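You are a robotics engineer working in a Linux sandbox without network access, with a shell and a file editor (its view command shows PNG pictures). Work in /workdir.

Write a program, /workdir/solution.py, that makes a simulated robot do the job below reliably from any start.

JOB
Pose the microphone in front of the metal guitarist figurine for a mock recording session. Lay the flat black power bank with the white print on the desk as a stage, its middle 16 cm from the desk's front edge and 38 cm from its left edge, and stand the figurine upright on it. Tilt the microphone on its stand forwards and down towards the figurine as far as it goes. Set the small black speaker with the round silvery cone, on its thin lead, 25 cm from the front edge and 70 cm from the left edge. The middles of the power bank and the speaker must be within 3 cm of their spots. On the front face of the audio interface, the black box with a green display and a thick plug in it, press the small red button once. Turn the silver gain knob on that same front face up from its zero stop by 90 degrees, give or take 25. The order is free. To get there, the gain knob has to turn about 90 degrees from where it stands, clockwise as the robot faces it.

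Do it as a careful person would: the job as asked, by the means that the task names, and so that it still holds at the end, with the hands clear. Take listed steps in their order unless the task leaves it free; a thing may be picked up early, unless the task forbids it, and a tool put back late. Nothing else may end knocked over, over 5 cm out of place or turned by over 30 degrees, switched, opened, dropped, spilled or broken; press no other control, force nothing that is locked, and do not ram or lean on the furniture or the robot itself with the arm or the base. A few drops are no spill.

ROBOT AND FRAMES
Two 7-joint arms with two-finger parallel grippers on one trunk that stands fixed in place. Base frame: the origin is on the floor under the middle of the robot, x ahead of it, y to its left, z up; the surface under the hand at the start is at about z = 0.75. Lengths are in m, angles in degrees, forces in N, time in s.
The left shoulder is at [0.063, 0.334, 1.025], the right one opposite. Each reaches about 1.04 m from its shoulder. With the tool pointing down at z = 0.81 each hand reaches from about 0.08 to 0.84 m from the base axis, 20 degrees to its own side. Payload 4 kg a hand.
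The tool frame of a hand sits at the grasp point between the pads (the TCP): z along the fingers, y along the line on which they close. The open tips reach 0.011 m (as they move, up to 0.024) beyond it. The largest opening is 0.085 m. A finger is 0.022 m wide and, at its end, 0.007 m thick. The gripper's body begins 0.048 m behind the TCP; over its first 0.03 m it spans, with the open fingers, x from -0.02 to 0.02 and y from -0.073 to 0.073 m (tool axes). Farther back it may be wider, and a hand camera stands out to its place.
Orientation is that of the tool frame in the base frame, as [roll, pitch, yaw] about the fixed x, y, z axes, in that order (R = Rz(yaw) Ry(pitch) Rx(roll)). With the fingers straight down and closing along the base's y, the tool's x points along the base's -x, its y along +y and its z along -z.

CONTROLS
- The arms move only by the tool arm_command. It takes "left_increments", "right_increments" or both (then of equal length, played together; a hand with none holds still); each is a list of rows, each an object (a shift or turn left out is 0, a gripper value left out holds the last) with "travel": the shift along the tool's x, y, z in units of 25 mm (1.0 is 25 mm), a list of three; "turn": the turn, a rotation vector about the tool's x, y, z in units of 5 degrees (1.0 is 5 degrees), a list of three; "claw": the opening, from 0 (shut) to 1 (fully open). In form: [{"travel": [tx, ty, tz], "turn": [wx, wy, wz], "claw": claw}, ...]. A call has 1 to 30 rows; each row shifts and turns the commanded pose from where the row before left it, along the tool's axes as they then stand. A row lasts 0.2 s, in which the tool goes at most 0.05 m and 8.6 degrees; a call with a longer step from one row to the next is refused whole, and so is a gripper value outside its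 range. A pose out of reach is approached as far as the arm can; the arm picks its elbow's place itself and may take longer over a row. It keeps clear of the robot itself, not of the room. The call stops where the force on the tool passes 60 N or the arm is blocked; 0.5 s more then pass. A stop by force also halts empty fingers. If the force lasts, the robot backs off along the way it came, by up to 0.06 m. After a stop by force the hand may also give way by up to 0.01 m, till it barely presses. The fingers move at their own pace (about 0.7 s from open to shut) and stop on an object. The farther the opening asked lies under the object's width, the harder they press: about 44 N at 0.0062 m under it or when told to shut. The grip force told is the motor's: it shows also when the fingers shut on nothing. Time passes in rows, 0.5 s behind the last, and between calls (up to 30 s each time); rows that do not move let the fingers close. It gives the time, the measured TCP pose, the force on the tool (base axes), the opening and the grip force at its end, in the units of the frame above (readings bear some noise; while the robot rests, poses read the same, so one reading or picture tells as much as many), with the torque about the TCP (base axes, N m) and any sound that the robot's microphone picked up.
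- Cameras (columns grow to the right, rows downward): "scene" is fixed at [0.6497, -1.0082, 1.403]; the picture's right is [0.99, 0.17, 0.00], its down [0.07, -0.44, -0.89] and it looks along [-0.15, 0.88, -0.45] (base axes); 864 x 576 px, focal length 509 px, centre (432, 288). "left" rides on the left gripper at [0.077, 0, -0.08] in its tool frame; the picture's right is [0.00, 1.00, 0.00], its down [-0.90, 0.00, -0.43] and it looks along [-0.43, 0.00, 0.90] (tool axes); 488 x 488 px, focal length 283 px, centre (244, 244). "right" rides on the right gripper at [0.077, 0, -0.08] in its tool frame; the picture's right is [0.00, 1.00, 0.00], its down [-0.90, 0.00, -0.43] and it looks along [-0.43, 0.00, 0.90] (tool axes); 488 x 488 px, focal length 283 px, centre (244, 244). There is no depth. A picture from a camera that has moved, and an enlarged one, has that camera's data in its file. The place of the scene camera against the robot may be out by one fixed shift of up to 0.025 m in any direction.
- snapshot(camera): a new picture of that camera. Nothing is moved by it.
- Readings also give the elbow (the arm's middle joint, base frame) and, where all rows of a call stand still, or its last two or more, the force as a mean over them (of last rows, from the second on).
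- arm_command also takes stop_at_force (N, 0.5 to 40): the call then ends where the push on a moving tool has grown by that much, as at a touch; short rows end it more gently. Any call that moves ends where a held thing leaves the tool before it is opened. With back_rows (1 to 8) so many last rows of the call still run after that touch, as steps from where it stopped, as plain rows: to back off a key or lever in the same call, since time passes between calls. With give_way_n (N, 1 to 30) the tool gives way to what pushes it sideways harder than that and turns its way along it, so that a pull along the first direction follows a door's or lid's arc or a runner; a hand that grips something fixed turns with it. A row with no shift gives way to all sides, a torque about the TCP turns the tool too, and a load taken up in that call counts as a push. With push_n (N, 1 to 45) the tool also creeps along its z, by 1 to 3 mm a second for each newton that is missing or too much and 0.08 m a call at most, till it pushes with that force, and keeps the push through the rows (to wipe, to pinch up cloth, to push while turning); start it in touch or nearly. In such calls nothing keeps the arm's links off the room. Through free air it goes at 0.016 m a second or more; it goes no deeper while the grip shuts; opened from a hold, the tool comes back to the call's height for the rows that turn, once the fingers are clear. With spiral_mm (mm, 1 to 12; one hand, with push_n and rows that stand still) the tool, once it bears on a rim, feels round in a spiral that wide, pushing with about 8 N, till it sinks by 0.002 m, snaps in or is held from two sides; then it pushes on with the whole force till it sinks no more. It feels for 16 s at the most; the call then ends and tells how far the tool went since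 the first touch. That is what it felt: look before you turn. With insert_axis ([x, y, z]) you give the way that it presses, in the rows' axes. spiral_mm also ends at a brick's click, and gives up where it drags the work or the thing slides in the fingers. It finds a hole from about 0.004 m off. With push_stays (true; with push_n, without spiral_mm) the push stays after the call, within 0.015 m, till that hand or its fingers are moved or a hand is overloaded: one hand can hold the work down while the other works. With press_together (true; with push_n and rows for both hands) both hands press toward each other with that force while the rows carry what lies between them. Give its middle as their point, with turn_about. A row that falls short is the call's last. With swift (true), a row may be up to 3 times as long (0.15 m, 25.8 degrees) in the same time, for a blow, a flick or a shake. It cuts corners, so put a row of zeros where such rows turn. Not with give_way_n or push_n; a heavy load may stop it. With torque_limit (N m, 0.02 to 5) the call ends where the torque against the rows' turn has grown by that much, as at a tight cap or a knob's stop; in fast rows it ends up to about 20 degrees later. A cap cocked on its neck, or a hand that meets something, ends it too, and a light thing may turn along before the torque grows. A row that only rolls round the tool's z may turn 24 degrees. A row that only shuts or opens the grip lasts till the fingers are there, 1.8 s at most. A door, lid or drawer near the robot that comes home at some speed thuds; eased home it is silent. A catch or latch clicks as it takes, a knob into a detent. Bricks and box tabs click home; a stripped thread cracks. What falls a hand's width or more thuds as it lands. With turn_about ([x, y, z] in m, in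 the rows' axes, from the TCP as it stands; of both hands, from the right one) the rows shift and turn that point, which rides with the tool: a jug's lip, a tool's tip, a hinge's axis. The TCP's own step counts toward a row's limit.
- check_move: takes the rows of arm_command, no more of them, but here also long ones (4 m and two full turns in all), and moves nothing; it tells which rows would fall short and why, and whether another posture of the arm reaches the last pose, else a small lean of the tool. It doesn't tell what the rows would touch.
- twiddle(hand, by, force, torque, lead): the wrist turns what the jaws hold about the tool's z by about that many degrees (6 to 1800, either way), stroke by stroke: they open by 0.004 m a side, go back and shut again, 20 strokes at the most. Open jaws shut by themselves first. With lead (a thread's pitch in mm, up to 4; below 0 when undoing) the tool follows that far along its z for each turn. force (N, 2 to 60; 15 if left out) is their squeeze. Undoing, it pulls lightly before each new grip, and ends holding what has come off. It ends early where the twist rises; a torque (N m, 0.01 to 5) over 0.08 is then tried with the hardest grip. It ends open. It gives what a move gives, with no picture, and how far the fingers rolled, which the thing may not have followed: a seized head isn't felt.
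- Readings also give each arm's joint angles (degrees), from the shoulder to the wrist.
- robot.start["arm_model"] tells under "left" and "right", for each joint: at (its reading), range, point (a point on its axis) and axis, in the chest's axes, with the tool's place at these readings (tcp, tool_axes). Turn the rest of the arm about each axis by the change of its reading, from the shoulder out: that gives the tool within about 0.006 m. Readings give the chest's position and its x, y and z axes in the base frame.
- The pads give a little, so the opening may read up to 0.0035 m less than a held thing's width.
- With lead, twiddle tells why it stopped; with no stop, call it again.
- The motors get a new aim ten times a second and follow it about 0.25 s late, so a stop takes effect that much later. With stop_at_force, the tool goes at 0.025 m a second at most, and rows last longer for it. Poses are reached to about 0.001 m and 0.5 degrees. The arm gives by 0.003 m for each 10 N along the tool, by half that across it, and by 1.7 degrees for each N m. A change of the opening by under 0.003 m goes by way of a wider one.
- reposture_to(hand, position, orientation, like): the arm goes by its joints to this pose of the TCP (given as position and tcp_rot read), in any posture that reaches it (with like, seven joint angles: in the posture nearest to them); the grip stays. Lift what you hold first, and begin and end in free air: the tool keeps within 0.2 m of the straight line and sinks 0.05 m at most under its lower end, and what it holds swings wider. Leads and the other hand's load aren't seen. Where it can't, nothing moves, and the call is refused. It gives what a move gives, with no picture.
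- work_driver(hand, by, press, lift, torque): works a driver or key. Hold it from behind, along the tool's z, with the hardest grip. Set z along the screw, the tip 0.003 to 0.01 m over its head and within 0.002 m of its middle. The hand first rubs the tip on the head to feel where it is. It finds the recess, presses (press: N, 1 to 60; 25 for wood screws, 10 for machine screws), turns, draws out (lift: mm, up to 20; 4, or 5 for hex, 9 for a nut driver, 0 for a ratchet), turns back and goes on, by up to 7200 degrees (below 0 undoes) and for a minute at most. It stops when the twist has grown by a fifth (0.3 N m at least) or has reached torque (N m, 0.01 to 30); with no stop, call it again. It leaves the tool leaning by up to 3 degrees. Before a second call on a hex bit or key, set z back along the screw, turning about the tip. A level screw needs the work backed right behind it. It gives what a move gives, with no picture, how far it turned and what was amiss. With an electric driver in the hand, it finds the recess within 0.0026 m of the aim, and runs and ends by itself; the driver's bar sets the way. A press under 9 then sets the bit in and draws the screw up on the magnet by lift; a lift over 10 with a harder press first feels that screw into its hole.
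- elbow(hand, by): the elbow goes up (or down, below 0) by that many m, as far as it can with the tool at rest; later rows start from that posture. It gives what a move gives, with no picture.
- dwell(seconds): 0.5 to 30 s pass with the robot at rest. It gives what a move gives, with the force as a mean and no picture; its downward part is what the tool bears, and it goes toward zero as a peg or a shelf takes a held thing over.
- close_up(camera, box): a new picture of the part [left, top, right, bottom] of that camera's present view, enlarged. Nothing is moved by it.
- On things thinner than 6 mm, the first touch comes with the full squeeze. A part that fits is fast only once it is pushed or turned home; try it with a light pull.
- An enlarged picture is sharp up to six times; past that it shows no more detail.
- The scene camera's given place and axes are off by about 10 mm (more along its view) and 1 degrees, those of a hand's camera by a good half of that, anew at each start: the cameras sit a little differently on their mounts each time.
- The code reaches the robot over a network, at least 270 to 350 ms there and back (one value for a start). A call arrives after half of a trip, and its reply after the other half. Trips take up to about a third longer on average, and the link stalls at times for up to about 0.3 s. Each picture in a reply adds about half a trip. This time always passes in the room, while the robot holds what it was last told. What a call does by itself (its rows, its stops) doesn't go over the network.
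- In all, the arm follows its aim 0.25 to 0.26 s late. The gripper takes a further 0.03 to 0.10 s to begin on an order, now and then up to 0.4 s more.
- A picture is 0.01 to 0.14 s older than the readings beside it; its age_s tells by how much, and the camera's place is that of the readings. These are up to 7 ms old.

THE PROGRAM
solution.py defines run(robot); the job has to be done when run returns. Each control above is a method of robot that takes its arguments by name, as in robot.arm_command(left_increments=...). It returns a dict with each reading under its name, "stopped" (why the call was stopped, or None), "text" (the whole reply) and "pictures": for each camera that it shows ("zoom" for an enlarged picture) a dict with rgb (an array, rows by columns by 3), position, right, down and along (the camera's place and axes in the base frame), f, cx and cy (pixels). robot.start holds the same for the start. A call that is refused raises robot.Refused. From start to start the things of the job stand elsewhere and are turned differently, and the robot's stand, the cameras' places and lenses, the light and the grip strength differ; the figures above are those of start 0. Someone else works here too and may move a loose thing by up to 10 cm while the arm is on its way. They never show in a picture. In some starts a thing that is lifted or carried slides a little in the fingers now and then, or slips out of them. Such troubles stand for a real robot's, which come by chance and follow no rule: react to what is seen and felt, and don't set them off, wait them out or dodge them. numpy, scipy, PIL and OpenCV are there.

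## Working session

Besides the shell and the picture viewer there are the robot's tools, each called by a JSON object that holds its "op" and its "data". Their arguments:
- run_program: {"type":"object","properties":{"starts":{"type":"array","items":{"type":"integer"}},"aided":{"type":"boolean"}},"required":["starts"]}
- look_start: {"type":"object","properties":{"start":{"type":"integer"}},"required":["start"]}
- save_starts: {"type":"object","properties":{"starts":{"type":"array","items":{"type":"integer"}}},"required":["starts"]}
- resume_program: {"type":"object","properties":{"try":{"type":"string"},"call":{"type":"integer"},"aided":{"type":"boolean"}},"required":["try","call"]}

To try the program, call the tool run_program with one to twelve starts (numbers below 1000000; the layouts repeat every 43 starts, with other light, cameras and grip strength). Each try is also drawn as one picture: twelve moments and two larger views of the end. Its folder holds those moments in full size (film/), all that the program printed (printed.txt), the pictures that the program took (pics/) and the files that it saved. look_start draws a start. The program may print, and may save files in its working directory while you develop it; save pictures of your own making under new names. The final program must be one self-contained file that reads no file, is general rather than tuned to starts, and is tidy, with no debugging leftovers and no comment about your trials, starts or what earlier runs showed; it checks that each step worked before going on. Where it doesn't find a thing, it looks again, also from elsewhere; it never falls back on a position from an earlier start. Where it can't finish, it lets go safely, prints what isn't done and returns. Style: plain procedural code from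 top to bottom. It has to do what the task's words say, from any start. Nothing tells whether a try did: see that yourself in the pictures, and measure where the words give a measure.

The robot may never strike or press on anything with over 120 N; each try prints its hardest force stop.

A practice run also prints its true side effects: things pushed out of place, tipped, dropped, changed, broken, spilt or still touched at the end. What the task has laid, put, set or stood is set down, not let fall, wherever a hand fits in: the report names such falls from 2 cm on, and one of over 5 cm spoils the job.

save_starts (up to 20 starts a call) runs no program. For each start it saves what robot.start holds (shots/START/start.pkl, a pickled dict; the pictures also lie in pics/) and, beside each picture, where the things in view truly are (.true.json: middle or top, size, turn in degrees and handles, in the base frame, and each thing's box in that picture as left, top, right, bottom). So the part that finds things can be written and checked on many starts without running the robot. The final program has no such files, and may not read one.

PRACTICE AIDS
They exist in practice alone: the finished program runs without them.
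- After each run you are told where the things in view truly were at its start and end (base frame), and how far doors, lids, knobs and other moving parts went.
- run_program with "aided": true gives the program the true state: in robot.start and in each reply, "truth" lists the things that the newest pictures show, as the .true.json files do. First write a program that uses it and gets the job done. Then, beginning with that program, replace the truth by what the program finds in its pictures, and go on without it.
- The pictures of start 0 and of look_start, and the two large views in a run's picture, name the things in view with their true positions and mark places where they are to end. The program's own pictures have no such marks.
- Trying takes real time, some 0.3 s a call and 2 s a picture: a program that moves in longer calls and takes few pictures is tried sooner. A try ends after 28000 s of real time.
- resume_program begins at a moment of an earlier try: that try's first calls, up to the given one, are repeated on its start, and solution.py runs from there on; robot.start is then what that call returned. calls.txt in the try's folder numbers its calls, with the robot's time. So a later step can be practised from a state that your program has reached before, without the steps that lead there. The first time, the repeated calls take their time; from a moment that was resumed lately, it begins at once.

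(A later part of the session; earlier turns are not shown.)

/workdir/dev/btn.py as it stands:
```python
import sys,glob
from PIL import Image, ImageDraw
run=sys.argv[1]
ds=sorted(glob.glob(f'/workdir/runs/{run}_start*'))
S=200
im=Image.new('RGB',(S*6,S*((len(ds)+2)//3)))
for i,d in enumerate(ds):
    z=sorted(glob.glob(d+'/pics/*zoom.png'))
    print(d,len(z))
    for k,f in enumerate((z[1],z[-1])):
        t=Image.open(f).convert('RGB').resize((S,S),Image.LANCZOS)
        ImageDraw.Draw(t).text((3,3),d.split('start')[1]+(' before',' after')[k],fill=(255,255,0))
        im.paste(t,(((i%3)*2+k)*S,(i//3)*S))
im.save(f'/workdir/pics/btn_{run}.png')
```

{"op": "run_program", "data": {"starts": [1000,1003,1006,1009,1012,1015,1018,1021,1024,1035,1038,1041]}}

```text
start 1000: the program ran to its end; ended at 483 s after 242 calls; force stops 0; side effects: none; picture: runs/036_start1000/film.png
truly, at the start (base frame, m): power bank middle [0.381, 0.024, 0.76], turned -90.0 degrees; desk front strip top [0.355, -0.3, 0.75], turned -90.0 degrees; guitarist figurine middle [0.366, -0.099, 0.839], turned 2.0 degrees; microphone middle [0.756, 0.195, 1.135], turned to -20.0 degrees (shut -25.0, open 25.0); phantom power button middle [0.849, -0.124, 0.774], slid to -0.0 (shut 0.0, open 0.003); gain knob middle [0.841, -0.103, 0.774], turned to 0.0 degrees (shut 0.0, open 270.0); small speaker middle [0.519, -0.159, 0.758], turned -173.0 degrees
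truly, at the end (base frame, m): power bank middle [0.371, 0.183, 0.76], turned 180.0 degrees; desk front strip top [0.355, -0.3, 0.75], turned -90.0 degrees; guitarist figurine middle [0.376, 0.19, 0.859], turned 64.0 degrees; microphone middle [0.708, 0.18, 1.103], turned to 25.0 degrees (shut -25.0, open 25.0); phantom power button middle [0.848, -0.124, 0.774], slid to -0.0 (shut 0.0, open 0.003); gain knob middle [0.84, -0.103, 0.774], turned to 91.0 degrees (shut 0.0, open 270.0); small speaker middle [0.46, -0.136, 0.758], turned -173.0 degrees; microphone lead middle [0.764, 0.242, 0.968]; head thumb screw middle [0.772, 0.178, 1.03], turned to 0.0 degrees (shut 0.0, open 180.0); white wiring sheet middle [0.62, 0.288, 0.814], its own corners [[0.513, 0.358, 0.82], [0.59, 0.168, 0.78], [0.728, 0.22, 0.798], [0.649, 0.409, 0.846]], 100% lying open; white test notes sheet middle [0.596, 0.246, 0.802], its own corners [[0.49, 0.318, 0.806], [0.565, 0.124, 0.778], [0.703, 0.176, 0.785], [0.627, 0.366, 0.836]], 100% lying open; microphone pole middle [0.769, 0.2, 0.952], slid to -0.0 (shut 0.0, open 0.06); space key middle [0.679, -0.403, 0.775], slid to -0.0 (shut 0.0, open 0.004); orange paper sheet middle [0.688, 0.301, 0.819], its own corners [[0.579, 0.367, 0.834], [0.661, 0.18, 0.785], [0.798, 0.235, 0.803], [0.715, 0.422, 0.85]], 100% lying open; left alt key middle [0.67, -0.332, 0.775], slid to -0.0 (shut 0.0, open 0.004); v key middle [0.695, -0.379, 0.775], slid to -0.0 (shut 0.0, open 0.004)
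truly, parts that move: microphone turns from -25 (shut) to 25 (open) degrees: -20 at the start, -20 to 25 on the way, 25 at the end; phantom power button slides from 0 (shut) to 3 (open) mm: -0 at the start, -0 to 3 on the way, -0 at the end; gain knob turns from 0 (shut) to 270 (open) degrees: 0 at the start, 0 to 91 on the way, 91 at the end; head thumb screw turns from 0 (shut) to 180 (open) degrees: 0 at the start, 0 to 0 on the way, 0 at the end; microphone pole slides from 0 (shut) to 60 (open) mm: -0 at the start, -0 to -0 on the way, -0 at the end; mute button slides from 0 (shut) to 3 (open) mm: -0 at the start, -0 to -0 on the way, -0 at the end; space key slides from 0 (shut) to 4 (open) mm: -0 at the start, -0 to -0 on the way, -0 at the end; left alt key slides from 0 (shut) to 4 (open) mm: -0 at the start, -0 to -0 on the way, -0 at the end
The job is done.

start 1003: the program ran to its end; ended at 410 s after 215 calls; force stops 0; side effects: none; picture: runs/036_start1003/film.png
truly, at the start (base frame, m): power bank middle [0.368, 0.189, 0.76], turned -90.0 degrees; desk front strip top [0.405, -0.25, 0.75], turned -90.0 degrees; guitarist figurine middle [0.398, 0.019, 0.839], turned 53.0 degrees; microphone middle [0.806, 0.245, 1.135], turned to -20.0 degrees (shut -25.0, open 25.0); gain knob middle [0.891, -0.053, 0.774], turned to 0.0 degrees (shut 0.0, open 270.0); small speaker middle [0.607, -0.263, 0.758], turned -24.0 degrees
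truly, at the end (base frame, m): power bank middle [0.42, 0.234, 0.76], turned 180.0 degrees; desk front strip top [0.405, -0.25, 0.75], turned -90.0 degrees; guitarist figurine middle [0.424, 0.242, 0.859], turned 67.0 degrees; microphone middle [0.758, 0.23, 1.103], turned to 25.0 degrees (shut -25.0, open 25.0); phantom power button middle [0.898, -0.074, 0.774], slid to -0.0 (shut 0.0, open 0.003); gain knob middle [0.89, -0.053, 0.774], turned to 89.9 degrees (shut 0.0, open 270.0); small speaker middle [0.51, -0.087, 0.758], turned -24.0 degrees; white test notes sheet middle [0.646, 0.296, 0.802], its own corners [[0.54, 0.368, 0.806], [0.615, 0.174, 0.778], [0.753, 0.226, 0.785], [0.677, 0.416, 0.836]], 100% lying open; white wiring sheet middle [0.67, 0.338, 0.814], its own corners [[0.563, 0.408, 0.82], [0.64, 0.218, 0.78], [0.778, 0.27, 0.798], [0.699, 0.459, 0.846]], 100% lying open; stubby screwdriver middle [0.6, -0.46, 0.766], turned 20.0 degrees; head thumb screw middle [0.822, 0.228, 1.03], turned to 0.0 degrees (shut 0.0, open 180.0); microphone lead middle [0.814, 0.292, 0.968]; microphone pole middle [0.819, 0.25, 0.952], slid to -0.0 (shut 0.0, open 0.06); mute box lead middle [0.693, 0.217, 0.816]; space key middle [0.729, -0.353, 0.775], slid to -0.0 (shut 0.0, open 0.004); red tin lid middle [0.654, 0.317, 0.77], turned -72.0 degrees
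truly, parts that move: microphone turns from -25 (shut) to 25 (open) degrees: -20 at the start, -20 to 25 on the way, 25 at the end; gain knob turns from 0 (shut) to 270 (open) degrees: 0 at the start, 0 to 89.9 on the way, 89.9 at the end; head thumb screw turns from 0 (shut) to 180 (open) degrees: 0 at the start, 0 to 0 on the way, 0 at the end; microphone pole slides from 0 (shut) to 60 (open) mm: -0 at the start, -0 to -0 on the way, -0 at the end; mute button slides from 0 (shut) to 3 (open) mm: -0 at the start, -0 to -0 on the way, -0 at the end; space key slides from 0 (shut) to 4 (open) mm: -0 at the start, -0 to -0 on the way, -0 at the end; n key slides from 0 (shut) to 4 (open) mm: -0 at the start, -0 to -0 on the way, -0 at the end; right alt key slides from 0 (shut) to 4 (open) mm: -0 at the start, -0 to -0 on the way, -0 at the end
The job is done.

start 1006: the program ran to its end; ended at 419 s after 223 calls; force stops 0; side effects: none; picture: runs/036_start1006/film.png
truly, at the start (base frame, m): power bank middle [0.367, 0.0, 0.76], turned -90.0 degrees; desk front strip top [0.405, -0.35, 0.75], turned -90.0 degrees; guitarist figurine middle [0.396, -0.174, 0.839], turned 116.0 degrees; microphone middle [0.806, 0.145, 1.135], turned to -20.0 degrees (shut -25.0, open 25.0); phantom power button middle [0.899, -0.174, 0.774], slid to -0.0 (shut 0.0, open 0.003); gain knob middle [0.891, -0.153, 0.774], turned to 0.0 degrees (shut 0.0, open 270.0); small speaker middle [0.585, -0.272, 0.758], turned -109.0 degrees
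truly, at the end (base frame, m): power bank middle [0.423, 0.13, 0.76], turned -179.0 degrees; desk front strip top [0.405, -0.35, 0.75], turned -90.0 degrees; guitarist figurine middle [0.427, 0.136, 0.859], turned 66.0 degrees; microphone middle [0.758, 0.13, 1.103], turned to 25.0 degrees (shut -25.0, open 25.0); phantom power button middle [0.898, -0.173, 0.774], slid to -0.0 (shut 0.0, open 0.003); gain knob middle [0.89, -0.152, 0.774], turned to 89.6 degrees (shut 0.0, open 270.0); small speaker middle [0.51, -0.185, 0.758], turned -109.0 degrees; white wiring sheet middle [0.67, 0.238, 0.814], its own corners [[0.563, 0.308, 0.82], [0.64, 0.118, 0.78], [0.778, 0.17, 0.798], [0.699, 0.359, 0.846]], 100% lying open; left alt key middle [0.72, -0.382, 0.775], slid to -0.0 (shut 0.0, open 0.004); system key middle [0.717, -0.359, 0.775], slid to -0.0 (shut 0.0, open 0.004); white test notes sheet middle [0.646, 0.196, 0.802], its own corners [[0.54, 0.268, 0.806], [0.614, 0.074, 0.778], [0.753, 0.126, 0.785], [0.677, 0.316, 0.836]], 100% lying open; left control key middle [0.715, -0.335, 0.775], slid to -0.0 (shut 0.0, open 0.004); space key middle [0.729, -0.453, 0.775], slid to -0.0 (shut 0.0, open 0.004); z key middle [0.738, -0.373, 0.775], slid to -0.0 (shut 0.0, open 0.004); x key middle [0.741, -0.392, 0.775], slid to -0.0 (shut 0.0, open 0.004); c key middle [0.743, -0.411, 0.775], slid to -0.0 (shut 0.0, open 0.004)
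truly, parts that move: microphone turns from -25 (shut) to 25 (open) degrees: -20 at the start, -20 to 25 on the way, 25 at the end; phantom power button slides from 0 (shut) to 3 (open) mm: -0 at the start, -0 to 2.7 on the way, -0 at the end; gain knob turns from 0 (shut) to 270 (open) degrees: 0 at the start, 0 to 89.7 on the way, 89.6 at the end; head thumb screw turns from 0 (shut) to 180 (open) degrees: 0 at the start, 0 to 0 on the way, 0 at the end; microphone pole slides from 0 (shut) to 60 (open) mm: -0 at the start, -0 to -0 on the way, -0 at the end; mute button slides from 0 (shut) to 3 (open) mm: -0 at the start, -0 to -0 on the way, -0 at the end; left control key slides from 0 (shut) to 4 (open) mm: -0 at the start, -0 to -0 on the way, -0 at the end; left shift key slides from 0 (shut) to 4 (open) mm: -0 at the start, -0 to -0 on the way, -0 at the end
Trouble in arrange things: the power bank slipped out
The job is done.

start 1009: the program ran to its end; ended at 394 s after 213 calls; force stops 0; side effects: none; picture: runs/036_start1009/film.png
truly, at the start (base frame, m): power bank middle [0.422, 0.03, 0.76], turned -90.0 degrees; desk front strip top [0.355, -0.3, 0.75], turned -90.0 degrees; guitarist figurine middle [0.401, -0.152, 0.839], turned 15.0 degrees; microphone middle [0.756, 0.195, 1.135], turned to -20.0 degrees (shut -25.0, open 25.0); gain knob middle [0.841, -0.103, 0.774], turned to 0.0 degrees (shut 0.0, open 270.0); small speaker middle [0.669, -0.122, 0.759], turned 66.0 degrees
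truly, at the end (base frame, m): power bank middle [0.37, 0.183, 0.76], turned -180.0 degrees; desk front strip top [0.355, -0.3, 0.75], turned -90.0 degrees; guitarist figurine middle [0.375, 0.193, 0.859], turned 66.0 degrees; microphone middle [0.708, 0.18, 1.103], turned to 25.0 degrees (shut -25.0, open 25.0); phantom power button middle [0.848, -0.123, 0.774], slid to -0.0 (shut 0.0, open 0.003); gain knob middle [0.84, -0.102, 0.774], turned to 89.7 degrees (shut 0.0, open 270.0); small speaker middle [0.46, -0.134, 0.759], turned 65.0 degrees; microphone lead middle [0.764, 0.242, 0.968]; head thumb screw middle [0.772, 0.178, 1.03], turned to 0.0 degrees (shut 0.0, open 180.0); white wiring sheet middle [0.62, 0.288, 0.814], its own corners [[0.513, 0.358, 0.82], [0.59, 0.168, 0.78], [0.728, 0.22, 0.798], [0.649, 0.409, 0.846]], 100% lying open; white test notes sheet middle [0.596, 0.246, 0.802], its own corners [[0.49, 0.318, 0.806], [0.565, 0.124, 0.778], [0.703, 0.176, 0.785], [0.627, 0.366, 0.836]], 100% lying open; microphone pole middle [0.769, 0.2, 0.952], slid to -0.0 (shut 0.0, open 0.06); space key middle [0.679, -0.403, 0.775], slid to -0.0 (shut 0.0, open 0.004); left alt key middle [0.67, -0.332, 0.775], slid to -0.0 (shut 0.0, open 0.004); orange paper sheet middle [0.688, 0.301, 0.819], its own corners [[0.579, 0.367, 0.834], [0.661, 0.18, 0.785], [0.798, 0.235, 0.803], [0.715, 0.422, 0.85]], 100% lying open; v key middle [0.695, -0.379, 0.775], slid to -0.0 (shut 0.0, open 0.004)
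truly, parts that move: microphone turns from -25 (shut) to 25 (open) degrees: -20 at the start, -20 to 25 on the way, 25 at the end; gain knob turns from 0 (shut) to 270 (open) degrees: 0 at the start, 0 to 89.8 on the way, 89.7 at the end; head thumb screw turns from 0 (shut) to 180 (open) degrees: 0 at the start, 0 to 0 on the way, 0 at the end; microphone pole slides from 0 (shut) to 60 (open) mm: -0 at the start, -0 to -0 on the way, -0 at the end; mute button slides from 0 (shut) to 3 (open) mm: -0 at the start, -0 to -0 on the way, -0 at the end; system key slides from 0 (shut) to 4 (open) mm: -0 at the start, -0 to -0 on the way, -0 at the end; phantom power button slides from 0 (shut) to 3 (open) mm: -0 at the start, -0 to 2.6 on the way, -0 at the end; space key slides from 0 (shut) to 4 (open) mm: -0 at the start, -0 to -0 on the way, -0 at the end
The job is done.

start 1012: the program ran to its end; ended at 461 s after 242 calls; force stops 0; side effects: none; picture: runs/036_start1012/film.png
truly, at the start (base frame, m): power bank middle [0.415, -0.051, 0.76], turned -90.0 degrees; desk front strip top [0.405, -0.3, 0.75], turned -90.0 degrees; guitarist figurine middle [0.38, -0.15, 0.839], turned -90.0 degrees; microphone middle [0.806, 0.195, 1.135], turned to -20.0 degrees (shut -25.0, open 25.0); gain knob middle [0.891, -0.103, 0.774], turned to 0.0 degrees (shut 0.0, open 270.0); small speaker middle [0.637, -0.191, 0.758], turned 45.0 degrees
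truly, at the end (base frame, m): power bank middle [0.421, 0.183, 0.76], turned -180.0 degrees; desk front strip top [0.405, -0.3, 0.75], turned -90.0 degrees; guitarist figurine middle [0.426, 0.194, 0.859], turned 65.0 degrees; microphone middle [0.758, 0.18, 1.103], turned to 25.0 degrees (shut -25.0, open 25.0); phantom power button middle [0.898, -0.123, 0.774], slid to -0.0 (shut 0.0, open 0.003); gain knob middle [0.89, -0.102, 0.774], turned to 88.2 degrees (shut 0.0, open 270.0); small speaker middle [0.509, -0.137, 0.759], turned 44.0 degrees; white wiring sheet middle [0.67, 0.288, 0.814], its own corners [[0.563, 0.358, 0.82], [0.64, 0.168, 0.78], [0.778, 0.22, 0.798], [0.699, 0.409, 0.846]], 100% lying open; white test notes sheet middle [0.646, 0.246, 0.802], its own corners [[0.54, 0.318, 0.806], [0.615, 0.124, 0.778], [0.753, 0.176, 0.785], [0.677, 0.366, 0.836]], 100% lying open; stubby screwdriver middle [0.6, -0.51, 0.766], turned 20.0 degrees; microphone lead middle [0.814, 0.242, 0.968]; head thumb screw middle [0.822, 0.178, 1.03], turned to 0.0 degrees (shut 0.0, open 180.0); space key middle [0.729, -0.403, 0.775], slid to -0.0 (shut 0.0, open 0.004); left alt key middle [0.72, -0.332, 0.775], slid to -0.0 (shut 0.0, open 0.004); system key middle [0.717, -0.309, 0.775], slid to -0.0 (shut 0.0, open 0.004); v key middle [0.745, -0.379, 0.775], slid to -0.0 (shut 0.0, open 0.004)
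truly, parts that move: microphone turns from -25 (shut) to 25 (open) degrees: -20 at the start, -20 to 25 on the way, 25 at the end; gain knob turns from 0 (shut) to 270 (open) degrees: 0 at the start, 0 to 88.3 on the way, 88.2 at the end; head thumb screw turns from 0 (shut) to 180 (open) degrees: 0 at the start, 0 to 0 on the way, 0 at the end; microphone pole slides from 0 (shut) to 60 (open) mm: -0 at the start, -0 to -0 on the way, -0 at the end; mute button slides from 0 (shut) to 3 (open) mm: -0 at the start, -0 to -0 on the way, -0 at the end; space key slides from 0 (shut) to 4 (open) mm: -0 at the start, -0 to -0 on the way, -0 at the end; left alt key slides from 0 (shut) to 4 (open) mm: -0 at the start, -0 to -0 on the way, -0 at the end; system key slides from 0 (shut) to 4 (open) mm: -0 at the start, -0 to -0 on the way, -0 at the end
The job is done.

start 1015: the program ran to its end; ended at 401 s after 208 calls; force stops 0; side effects: none; picture: runs/036_start1015/film.png
truly, at the start (base frame, m): power bank middle [0.401, 0.026, 0.76], turned -90.0 degrees; desk front strip top [0.455, -0.3, 0.75], turned -90.0 degrees; guitarist figurine middle [0.36, -0.145, 0.839], turned -38.0 degrees; microphone middle [0.856, 0.195, 1.135], turned to -20.0 degrees (shut -25.0, open 25.0); gain knob middle [0.941, -0.103, 0.774], turned to 0.0 degrees (shut 0.0, open 270.0); small speaker middle [0.63, -0.264, 0.758], turned 26.0 degrees
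truly, at the end (base frame, m): power bank middle [0.466, 0.168, 0.76], turned -171.0 degrees; desk front strip top [0.455, -0.3, 0.75], turned -90.0 degrees; guitarist figurine middle [0.469, 0.179, 0.859], turned 75.0 degrees; microphone middle [0.808, 0.18, 1.103], turned to 25.0 degrees (shut -25.0, open 25.0); phantom power button middle [0.948, -0.122, 0.774], slid to -0.0 (shut 0.0, open 0.003); gain knob middle [0.94, -0.101, 0.774], turned to 91.2 degrees (shut 0.0, open 270.0); small speaker middle [0.561, -0.137, 0.758], turned 26.0 degrees; stubby screwdriver middle [0.65, -0.51, 0.766], turned 20.0 degrees; white wiring sheet middle [0.72, 0.288, 0.814], its own corners [[0.613, 0.358, 0.82], [0.69, 0.168, 0.78], [0.828, 0.22, 0.798], [0.749, 0.409, 0.846]], 100% lying open; white test notes sheet middle [0.696, 0.246, 0.802], its own corners [[0.59, 0.318, 0.806], [0.665, 0.124, 0.778], [0.803, 0.176, 0.785], [0.727, 0.366, 0.836]], 100% lying open; space key middle [0.779, -0.403, 0.775], slid to -0.0 (shut 0.0, open 0.004); left alt key middle [0.77, -0.332, 0.775], slid to -0.0 (shut 0.0, open 0.004); system key middle [0.767, -0.309, 0.775], slid to -0.0 (shut 0.0, open 0.004); red tin lid middle [0.704, 0.267, 0.77], turned -72.0 degrees; left control key middle [0.765, -0.285, 0.775], slid to -0.0 (shut 0.0, open 0.004); v key middle [0.795, -0.379, 0.775], slid to -0.0 (shut 0.0, open 0.004)
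truly, parts that move: microphone turns from -25 (shut) to 25 (open) degrees: -20 at the start, -20 to 25 on the way, 25 at the end; gain knob turns from 0 (shut) to 270 (open) degrees: 0 at the start, 0 to 91.2 on the way, 91.2 at the end; head thumb screw turns from 0 (shut) to 180 (open) degrees: 0 at the start, 0 to 0 on the way, 0 at the end; mute button slides from 0 (shut) to 3 (open) mm: -0 at the start, -0 to -0 on the way, -0 at the end; left alt key slides from 0 (shut) to 4 (open) mm: -0 at the start, -0 to -0 on the way, -0 at the end; system key slides from 0 (shut) to 4 (open) mm: -0 at the start, -0 to -0 on the way, -0 at the end; left control key slides from 0 (shut) to 4 (open) mm: -0 at the start, -0 to -0 on the way, -0 at the end; x key slides from 0 (shut) to 4 (open) mm: -0 at the start, -0 to -0 on the way, -0 at the end
Trouble in arrange things: the power bank slipped out
The job is done.

start 1018: the program ran to its end; ended at 410 s after 218 calls; force stops 0; side effects: none; picture: runs/036_start1018/film.png
truly, at the start (base frame, m): power bank middle [0.53, 0.1, 0.76], turned -90.0 degrees; desk front strip top [0.455, -0.25, 0.75], turned -90.0 degrees; guitarist figurine middle [0.488, -0.052, 0.839], turned 175.0 degrees; microphone middle [0.856, 0.245, 1.135], turned to -20.0 degrees (shut -25.0, open 25.0); phantom power button middle [0.949, -0.074, 0.774], slid to -0.0 (shut 0.0, open 0.003); gain knob middle [0.941, -0.053, 0.774], turned to 0.0 degrees (shut 0.0, open 270.0); small speaker middle [0.583, -0.112, 0.758], turned -172.0 degrees
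truly, at the end (base frame, m): power bank middle [0.468, 0.234, 0.76], turned -180.0 degrees; desk front strip top [0.455, -0.25, 0.75], turned -90.0 degrees; guitarist figurine middle [0.471, 0.243, 0.859], turned 68.0 degrees; microphone middle [0.808, 0.23, 1.103], turned to 25.0 degrees (shut -25.0, open 25.0); phantom power button middle [0.947, -0.075, 0.774], slid to -0.0 (shut 0.0, open 0.003); gain knob middle [0.939, -0.054, 0.774], turned to 90.2 degrees (shut 0.0, open 270.0); small speaker middle [0.558, -0.084, 0.758], turned -172.0 degrees; stubby screwdriver middle [0.65, -0.46, 0.766], turned 20.0 degrees; white test notes sheet middle [0.696, 0.296, 0.802], its own corners [[0.59, 0.368, 0.806], [0.665, 0.174, 0.778], [0.803, 0.226, 0.785], [0.727, 0.416, 0.836]], 100% lying open; white wiring sheet middle [0.72, 0.338, 0.814], its own corners [[0.613, 0.408, 0.82], [0.69, 0.218, 0.78], [0.828, 0.27, 0.798], [0.749, 0.459, 0.846]], 100% lying open; pen middle [0.66, -0.55, 0.755], turned -20.0 degrees; space key middle [0.779, -0.353, 0.775], slid to -0.0 (shut 0.0, open 0.004); mute button middle [0.646, 0.165, 0.781], slid to -0.0 (shut 0.0, open 0.003); right alt key middle [0.788, -0.424, 0.775], slid to -0.0 (shut 0.0, open 0.004); red tin lid middle [0.704, 0.317, 0.77], turned -72.0 degrees; head thumb screw middle [0.872, 0.228, 1.03], turned to 0.0 degrees (shut 0.0, open 180.0)
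truly, parts that move: microphone turns from -25 (shut) to 25 (open) degrees: -20 at the start, -20 to 25 on the way, 25 at the end; phantom power button slides from 0 (shut) to 3 (open) mm: -0 at the start, -0 to 2.3 on the way, -0 at the end; gain knob turns from 0 (shut) to 270 (open) degrees: 0 at the start, 0 to 90.2 on the way, 90.2 at the end; head thumb screw turns from 0 (shut) to 180 (open) degrees: 0 at the start, 0 to 0 on the way, 0 at the end; mute button slides from 0 (shut) to 3 (open) mm: -0 at the start, -0 to -0 on the way, -0 at the end; microphone pole slides from 0 (shut) to 60 (open) mm: -0 at the start, -0 to -0 on the way, -0 at the end; space key slides from 0 (shut) to 4 (open) mm: -0 at the start, -0 to -0 on the way, -0 at the end; right alt key slides from 0 (shut) to 4 (open) mm: -0 at the start, -0 to -0 on the way, -0 at the end
The job is done.

start 1021: the program ran to its end; ended at 452 s after 243 calls; force stops 0; side effects: none; picture: runs/036_start1021/film.png
truly, at the start (base frame, m): power bank middle [0.35, 0.088, 0.76], turned -90.0 degrees; desk front strip top [0.405, -0.25, 0.75], turned -90.0 degrees; guitarist figurine middle [0.332, -0.021, 0.839], turned -25.0 degrees; microphone middle [0.806, 0.245, 1.135], turned to -20.0 degrees (shut -25.0, open 25.0); gain knob middle [0.891, -0.053, 0.774], turned to 0.0 degrees (shut 0.0, open 270.0); small speaker middle [0.661, -0.29, 0.758], turned 103.0 degrees
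truly, at the end (base frame, m): power bank middle [0.421, 0.233, 0.76], turned -180.0 degrees; desk front strip top [0.405, -0.25, 0.75], turned -90.0 degrees; guitarist figurine middle [0.424, 0.238, 0.859], turned 65.0 degrees; microphone middle [0.758, 0.23, 1.103], turned to 25.0 degrees (shut -25.0, open 25.0); phantom power button middle [0.898, -0.074, 0.774], slid to -0.0 (shut 0.0, open 0.003); gain knob middle [0.89, -0.053, 0.774], turned to 80.4 degrees (shut 0.0, open 270.0); small speaker middle [0.511, -0.085, 0.758], turned 104.0 degrees; white test notes sheet middle [0.646, 0.296, 0.802], its own corners [[0.54, 0.368, 0.806], [0.615, 0.174, 0.778], [0.753, 0.226, 0.785], [0.677, 0.416, 0.836]], 100% lying open; white wiring sheet middle [0.67, 0.338, 0.814], its own corners [[0.563, 0.408, 0.82], [0.64, 0.218, 0.78], [0.778, 0.27, 0.798], [0.699, 0.459, 0.846]], 100% lying open; stubby screwdriver middle [0.6, -0.46, 0.766], turned 20.0 degrees; head thumb screw middle [0.822, 0.228, 1.03], turned to 0.0 degrees (shut 0.0, open 180.0); microphone lead middle [0.814, 0.292, 0.968]; mute box lead middle [0.693, 0.217, 0.816]; microphone pole middle [0.819, 0.25, 0.952], slid to -0.0 (shut 0.0, open 0.06); space key middle [0.729, -0.353, 0.775], slid to -0.0 (shut 0.0, open 0.004); red tin lid middle [0.654, 0.317, 0.77], turned -72.0 degrees
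truly, parts that move: microphone turns from -25 (shut) to 25 (open) degrees: -20 at the start, -20 to 25 on the way, 25 at the end; gain knob turns from 0 (shut) to 270 (open) degrees: 0 at the start, 0 to 80.4 on the way, 80.4 at the end; head thumb screw turns from 0 (shut) to 180 (open) degrees: 0 at the start, 0 to 0 on the way, 0 at the end; microphone pole slides from 0 (shut) to 60 (open) mm: -0 at the start, -0 to -0 on the way, -0 at the end; mute button slides from 0 (shut) to 3 (open) mm: -0 at the start, -0 to -0 on the way, -0 at the end; space key slides from 0 (shut) to 4 (open) mm: -0 at the start, -0 to -0 on the way, -0 at the end; right alt key slides from 0 (shut) to 4 (open) mm: -0 at the start, -0 to -0 on the way, -0 at the end; function key slides from 0 (shut) to 4 (open) mm: -0 at the start, -0 to -0 on the way, -0 at the end
The job is done.

start 1024: the program ran to its end; ended at 600 s after 294 calls; force stops 0; side effects: none; picture: runs/036_start1024/film.png
truly, at the start (base frame, m): power bank middle [0.362, -0.084, 0.76], turned -90.0 degrees; desk front strip top [0.405, -0.35, 0.75], turned -90.0 degrees; guitarist figurine middle [0.341, -0.196, 0.839], turned -71.0 degrees; microphone middle [0.806, 0.145, 1.135], turned to -20.0 degrees (shut -25.0, open 25.0); gain knob middle [0.891, -0.153, 0.774], turned to 0.0 degrees (shut 0.0, open 270.0); small speaker middle [0.557, -0.239, 0.758], turned -68.0 degrees
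truly, at the end (base frame, m): power bank middle [0.421, 0.132, 0.76], turned -180.0 degrees; desk front strip top [0.405, -0.35, 0.75], turned -90.0 degrees; guitarist figurine middle [0.424, 0.139, 0.859], turned 65.0 degrees; microphone middle [0.758, 0.13, 1.103], turned to 25.0 degrees (shut -25.0, open 25.0); phantom power button middle [0.899, -0.174, 0.774], slid to -0.0 (shut 0.0, open 0.003); gain knob middle [0.891, -0.153, 0.774], turned to 90.1 degrees (shut 0.0, open 270.0); small speaker middle [0.511, -0.186, 0.758], turned -69.0 degrees; white wiring sheet middle [0.67, 0.238, 0.814], its own corners [[0.563, 0.308, 0.82], [0.64, 0.118, 0.78], [0.778, 0.17, 0.798], [0.699, 0.359, 0.846]], 100% lying open; white test notes sheet middle [0.646, 0.196, 0.802], its own corners [[0.54, 0.268, 0.806], [0.614, 0.074, 0.778], [0.753, 0.126, 0.785], [0.677, 0.316, 0.836]], 100% lying open; left alt key middle [0.72, -0.382, 0.775], slid to -0.0 (shut 0.0, open 0.004); system key middle [0.717, -0.359, 0.775], slid to -0.0 (shut 0.0, open 0.004); left control key middle [0.715, -0.335, 0.775], slid to -0.0 (shut 0.0, open 0.004); microphone lead middle [0.814, 0.192, 0.968]; space key middle [0.729, -0.453, 0.775], slid to -0.0 (shut 0.0, open 0.004); z key middle [0.738, -0.373, 0.775], slid to -0.0 (shut 0.0, open 0.004); x key middle [0.741, -0.392, 0.775], slid to -0.0 (shut 0.0, open 0.004)
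truly, parts that move: microphone turns from -25 (shut) to 25 (open) degrees: -20 at the start, -20 to 25 on the way, 25 at the end; gain knob turns from 0 (shut) to 270 (open) degrees: 0 at the start, 0 to 90.1 on the way, 90.1 at the end; head thumb screw turns from 0 (shut) to 180 (open) degrees: 0 at the start, 0 to 0 on the way, 0 at the end; microphone pole slides from 0 (shut) to 60 (open) mm: -0 at the start, -0 to -0 on the way, -0 at the end; mute button slides from 0 (shut) to 3 (open) mm: -0 at the start, -0 to -0 on the way, -0 at the end; left alt key slides from 0 (shut) to 4 (open) mm: -0 at the start, -0 to -0 on the way, -0 at the end; system key slides from 0 (shut) to 4 (open) mm: -0 at the start, -0 to -0 on the way, -0 at the end; left control key slides from 0 (shut) to 4 (open) mm: -0 at the start, -0 to -0 on the way, -0 at the end
Trouble in arrange things: stopped in row 14 (left hand): the held thing left the tool; the commanded pose is now the measured one
The job is done.

start 1035: the program ran to its end; ended at 399 s after 216 calls; force stops 0; side effects: none; picture: runs/036_start1035/film.png
truly, at the start (base frame, m): power bank middle [0.375, 0.061, 0.76], turned -90.0 degrees; desk front strip top [0.405, -0.3, 0.75], turned -90.0 degrees; guitarist figurine middle [0.386, -0.118, 0.839], turned -21.0 degrees; microphone middle [0.806, 0.195, 1.135], turned to -20.0 degrees (shut -25.0, open 25.0); gain knob middle [0.891, -0.103, 0.774], turned to 0.0 degrees (shut 0.0, open 270.0); small speaker middle [0.557, -0.271, 0.758], turned -7.0 degrees
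truly, at the end (base frame, m): power bank middle [0.42, 0.18, 0.76], turned -180.0 degrees; desk front strip top [0.405, -0.3, 0.75], turned -90.0 degrees; guitarist figurine middle [0.425, 0.187, 0.859], turned 65.0 degrees; microphone middle [0.758, 0.18, 1.103], turned to 25.0 degrees (shut -25.0, open 25.0); phantom power button middle [0.899, -0.125, 0.774], slid to -0.0 (shut 0.0, open 0.003); gain knob middle [0.891, -0.104, 0.774], turned to 86.9 degrees (shut 0.0, open 270.0); small speaker middle [0.51, -0.137, 0.759], turned -7.0 degrees; white wiring sheet middle [0.67, 0.288, 0.814], its own corners [[0.563, 0.358, 0.82], [0.64, 0.168, 0.78], [0.778, 0.22, 0.798], [0.699, 0.409, 0.846]], 100% lying open; white test notes sheet middle [0.646, 0.246, 0.802], its own corners [[0.54, 0.318, 0.806], [0.615, 0.124, 0.778], [0.753, 0.176, 0.785], [0.677, 0.366, 0.836]], 100% lying open; microphone lead middle [0.814, 0.242, 0.968]; stubby screwdriver middle [0.6, -0.51, 0.766], turned 20.0 degrees; head thumb screw middle [0.822, 0.178, 1.03], turned to 0.0 degrees (shut 0.0, open 180.0); space key middle [0.729, -0.403, 0.775], slid to -0.0 (shut 0.0, open 0.004); left alt key middle [0.72, -0.332, 0.775], slid to -0.0 (shut 0.0, open 0.004); red tin lid middle [0.654, 0.267, 0.77], turned -72.0 degrees; system key middle [0.717, -0.309, 0.775], slid to -0.0 (shut 0.0, open 0.004)
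truly, parts that move: microphone turns from -25 (shut) to 25 (open) degrees: -20 at the start, -20 to 25 on the way, 25 at the end; gain knob turns from 0 (shut) to 270 (open) degrees: 0 at the start, 0 to 87 on the way, 86.9 at the end; head thumb screw turns from 0 (shut) to 180 (open) degrees: 0 at the start, 0 to 0 on the way, 0 at the end; microphone pole slides from 0 (shut) to 60 (open) mm: -0 at the start, -0 to -0 on the way, -0 at the end; mute button slides from 0 (shut) to 3 (open) mm: -0 at the start, -0 to -0 on the way, -0 at the end; system key slides from 0 (shut) to 4 (open) mm: -0 at the start, -0 to -0 on the way, -0 at the end; left control key slides from 0 (shut) to 4 (open) mm: -0 at the start, -0 to -0 on the way, -0 at the end; left shift key slides from 0 (shut) to 4 (open) mm: -0 at the start, -0 to -0 on the way, -0 at the end
The job is done.

start 1038: the program ran to its end; ended at 849 s after 393 calls; force stops 0; side effects: none; picture: runs/036_start1038/film.png
truly, at the start (base frame, m): power bank middle [0.403, -0.016, 0.76], turned -90.0 degrees; desk front strip top [0.405, -0.3, 0.75], turned -90.0 degrees; guitarist figurine middle [0.43, -0.147, 0.839], turned -124.0 degrees; microphone middle [0.806, 0.195, 1.135], turned to -20.0 degrees (shut -25.0, open 25.0); phantom power button middle [0.899, -0.124, 0.774], slid to -0.0 (shut 0.0, open 0.003); gain knob middle [0.891, -0.103, 0.774], turned to 0.0 degrees (shut 0.0, open 270.0); small speaker middle [0.68, -0.197, 0.758], turned 145.0 degrees
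truly, at the end (base frame, m): power bank middle [0.421, 0.182, 0.76], turned -180.0 degrees; desk front strip top [0.405, -0.3, 0.75], turned -90.0 degrees; guitarist figurine middle [0.424, 0.19, 0.859], turned 64.0 degrees; microphone middle [0.758, 0.18, 1.103], turned to 25.0 degrees (shut -25.0, open 25.0); phantom power button middle [0.899, -0.124, 0.774], slid to -0.0 (shut 0.0, open 0.003); gain knob middle [0.891, -0.103, 0.774], turned to 88.1 degrees (shut 0.0, open 270.0); small speaker middle [0.51, -0.136, 0.758], turned 146.0 degrees; white wiring sheet middle [0.67, 0.288, 0.814], its own corners [[0.563, 0.358, 0.82], [0.64, 0.168, 0.78], [0.778, 0.22, 0.798], [0.699, 0.409, 0.846]], 100% lying open; white test notes sheet middle [0.646, 0.246, 0.802], its own corners [[0.54, 0.318, 0.806], [0.615, 0.124, 0.778], [0.753, 0.176, 0.785], [0.677, 0.366, 0.836]], 100% lying open; stubby screwdriver middle [0.6, -0.51, 0.766], turned 20.0 degrees; microphone lead middle [0.814, 0.242, 0.968]; head thumb screw middle [0.822, 0.178, 1.03], turned to 0.0 degrees (shut 0.0, open 180.0); space key middle [0.729, -0.403, 0.775], slid to -0.0 (shut 0.0, open 0.004); left alt key middle [0.72, -0.332, 0.775], slid to -0.0 (shut 0.0, open 0.004); system key middle [0.717, -0.309, 0.775], slid to -0.0 (shut 0.0, open 0.004); v key middle [0.745, -0.379, 0.775], slid to -0.0 (shut 0.0, open 0.004)
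truly, parts that move: microphone turns from -25 (shut) to 25 (open) degrees: -20 at the start, -20 to 25 on the way, 25 at the end; phantom power button slides from 0 (shut) to 3 (open) mm: -0 at the start, -0 to 2.7 on the way, -0 at the end; gain knob turns from 0 (shut) to 270 (open) degrees: 0 at the start, 0 to 88.3 on the way, 88.1 at the end; head thumb screw turns from 0 (shut) to 180 (open) degrees: 0 at the start, 0 to 0 on the way, 0 at the end; microphone pole slides from 0 (shut) to 60 (open) mm: -0 at the start, -0 to -0 on the way, -0 at the end; mute button slides from 0 (shut) to 3 (open) mm: -0 at the start, -0 to -0 on the way, -0 at the end; system key slides from 0 (shut) to 4 (open) mm: -0 at the start, -0 to -0 on the way, -0 at the end; left control key slides from 0 (shut) to 4 (open) mm: -0 at the start, -0 to -0 on the way, -0 at the end
Trouble in arrange things: the power bank is not where it was
Trouble in arrange things: the power bank slipped out
Trouble in arrange things: stopped in row 11 (left hand): the held thing left the tool; the commanded pose is now the measured one
Trouble in arrange things: the figurine slipped out
The job is done.

start 1041: the program ran to its end; ended at 404 s after 216 calls; force stops 0; side effects: none; picture: runs/036_start1041/film.png
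truly, at the start (base frame, m): power bank middle [0.47, 0.161, 0.76], turned -90.0 degrees; desk front strip top [0.455, -0.25, 0.75], turned -90.0 degrees; guitarist figurine middle [0.478, -0.099, 0.839], turned 89.0 degrees; microphone middle [0.856, 0.245, 1.135], turned to -20.0 degrees (shut -25.0, open 25.0); gain knob middle [0.941, -0.053, 0.774], turned to 0.0 degrees (shut 0.0, open 270.0); small speaker middle [0.612, -0.25, 0.758], turned 69.0 degrees
truly, at the end (base frame, m): power bank middle [0.471, 0.233, 0.76], turned 180.0 degrees; desk front strip top [0.455, -0.25, 0.75], turned -90.0 degrees; guitarist figurine middle [0.477, 0.242, 0.859], turned 65.0 degrees; microphone middle [0.808, 0.23, 1.103], turned to 25.0 degrees (shut -25.0, open 25.0); phantom power button middle [0.949, -0.074, 0.774], slid to -0.0 (shut 0.0, open 0.003); gain knob middle [0.941, -0.053, 0.774], turned to 89.1 degrees (shut 0.0, open 270.0); small speaker middle [0.562, -0.086, 0.758], turned 70.0 degrees; stubby screwdriver middle [0.65, -0.46, 0.766], turned 20.0 degrees; white test notes sheet middle [0.696, 0.296, 0.802], its own corners [[0.59, 0.368, 0.806], [0.665, 0.174, 0.778], [0.803, 0.226, 0.785], [0.727, 0.416, 0.836]], 100% lying open; white wiring sheet middle [0.72, 0.338, 0.814], its own corners [[0.613, 0.408, 0.82], [0.69, 0.218, 0.78], [0.828, 0.27, 0.798], [0.749, 0.459, 0.846]], 100% lying open; pen middle [0.66, -0.55, 0.755], turned -20.0 degrees; mute button middle [0.646, 0.165, 0.781], slid to -0.0 (shut 0.0, open 0.003); space key middle [0.779, -0.353, 0.775], slid to -0.0 (shut 0.0, open 0.004); red tin lid middle [0.704, 0.317, 0.77], turned -72.0 degrees; head thumb screw middle [0.872, 0.228, 1.03], turned to 0.0 degrees (shut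 0.0, open 180.0); right alt key middle [0.788, -0.424, 0.775], slid to -0.0 (shut 0.0, open 0.004)
truly, parts that move: microphone turns from -25 (shut) to 25 (open) degrees: -20 at the start, -20 to 25 on the way, 25 at the end; gain knob turns from 0 (shut) to 270 (open) degrees: 0 at the start, 0 to 89.1 on the way, 89.1 at the end; head thumb screw turns from 0 (shut) to 180 (open) degrees: 0 at the start, 0 to 0 on the way, 0 at the end; mute button slides from 0 (shut) to 3 (open) mm: -0 at the start, -0 to -0 on the way, -0 at the end; space key slides from 0 (shut) to 4 (open) mm: -0 at the start, -0 to -0 on the way, -0 at the end; right alt key slides from 0 (shut) to 4 (open) mm: -0 at the start, -0 to -0 on the way, -0 at the end; function key slides from 0 (shut) to 4 (open) mm: -0 at the start, -0 to -0 on the way, -0 at the end; left alt key slides from 0 (shut) to 4 (open) mm: -0 at the start, -0 to -0 on the way, -0 at the end
The job is done.
```

```bash
cd /workdir && python3 dev/btn.py 036 && md5sum solution.py dev/sol.py && grep -H "" runs/03[56]_start*/printed.txt | grep -v "job is done"; python3 dev/btn.py 029
```

```text
/workdir/runs/036_start1000 8
/workdir/runs/036_start1003 8
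/workdir/runs/036_start1006 8
/workdir/runs/036_start1009 8
/workdir/runs/036_start1012 8
/workdir/runs/036_start1015 8
/workdir/runs/036_start1018 8
/workdir/runs/036_start1021 8
/workdir/runs/036_start1024 8
/workdir/runs/036_start1035 8
/workdir/runs/036_start1038 8
/workdir/runs/036_start1041 8
1ee714cd44da2c675ea3581a1bd1861f  solution.py
1ee714cd44da2c675ea3581a1bd1861f  dev/sol.py
runs/035_start44/printed.txt:Trouble in arrange things: stopped in row 10 (left hand): the held thing left the tool; the commanded pose is now the measured one
runs/035_start48/printed.txt:Trouble in arrange things: the power bank is not where it was
runs/035_start50/printed.txt:Trouble in arrange things: stopped in row 7 (left hand): the held thing left the tool; the commanded pose is now the measured one
runs/035_start85/printed.txt:Trouble in arrange things: stopped in row 9 (left hand): the held thing left the tool; the commanded pose is now the measured one
runs/036_start1006/printed.txt:Trouble in arrange things: the power bank slipped out
runs/036_start1015/printed.txt:Trouble in arrange things: the power bank slipped out
runs/036_start1024/printed.txt:Trouble in arrange things: stopped in row 14 (left hand): the held thing left the tool; the commanded pose is now the measured one
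runs/036_start1038/printed.txt:Trouble in arrange things: the power bank is not where it was
runs/036_start1038/printed.txt:Trouble in arrange things: the power bank slipped out
runs/036_start1038/printed.txt:Trouble in arrange things: stopped in row 11 (left hand): the held thing left the tool; the commanded pose is now the measured one
runs/036_start1038/printed.txt:Trouble in arrange things: the figurine slipped out
/workdir/runs/029_start32 8
/workdir/runs/029_start33 8
/workdir/runs/029_start34 8
/workdir/runs/029_start35 8
/workdir/runs/029_start36 8
/workdir/runs/029_start37 8
/workdir/runs/029_start38 8
/workdir/runs/029_start39 0Traceback (most recent call last):
  File "/workdir/dev/btn.py", line 10, in <module>
    for k,f in enumerate((z[1],z[-1])):
                          ~^^^
IndexError: list index out of range
```

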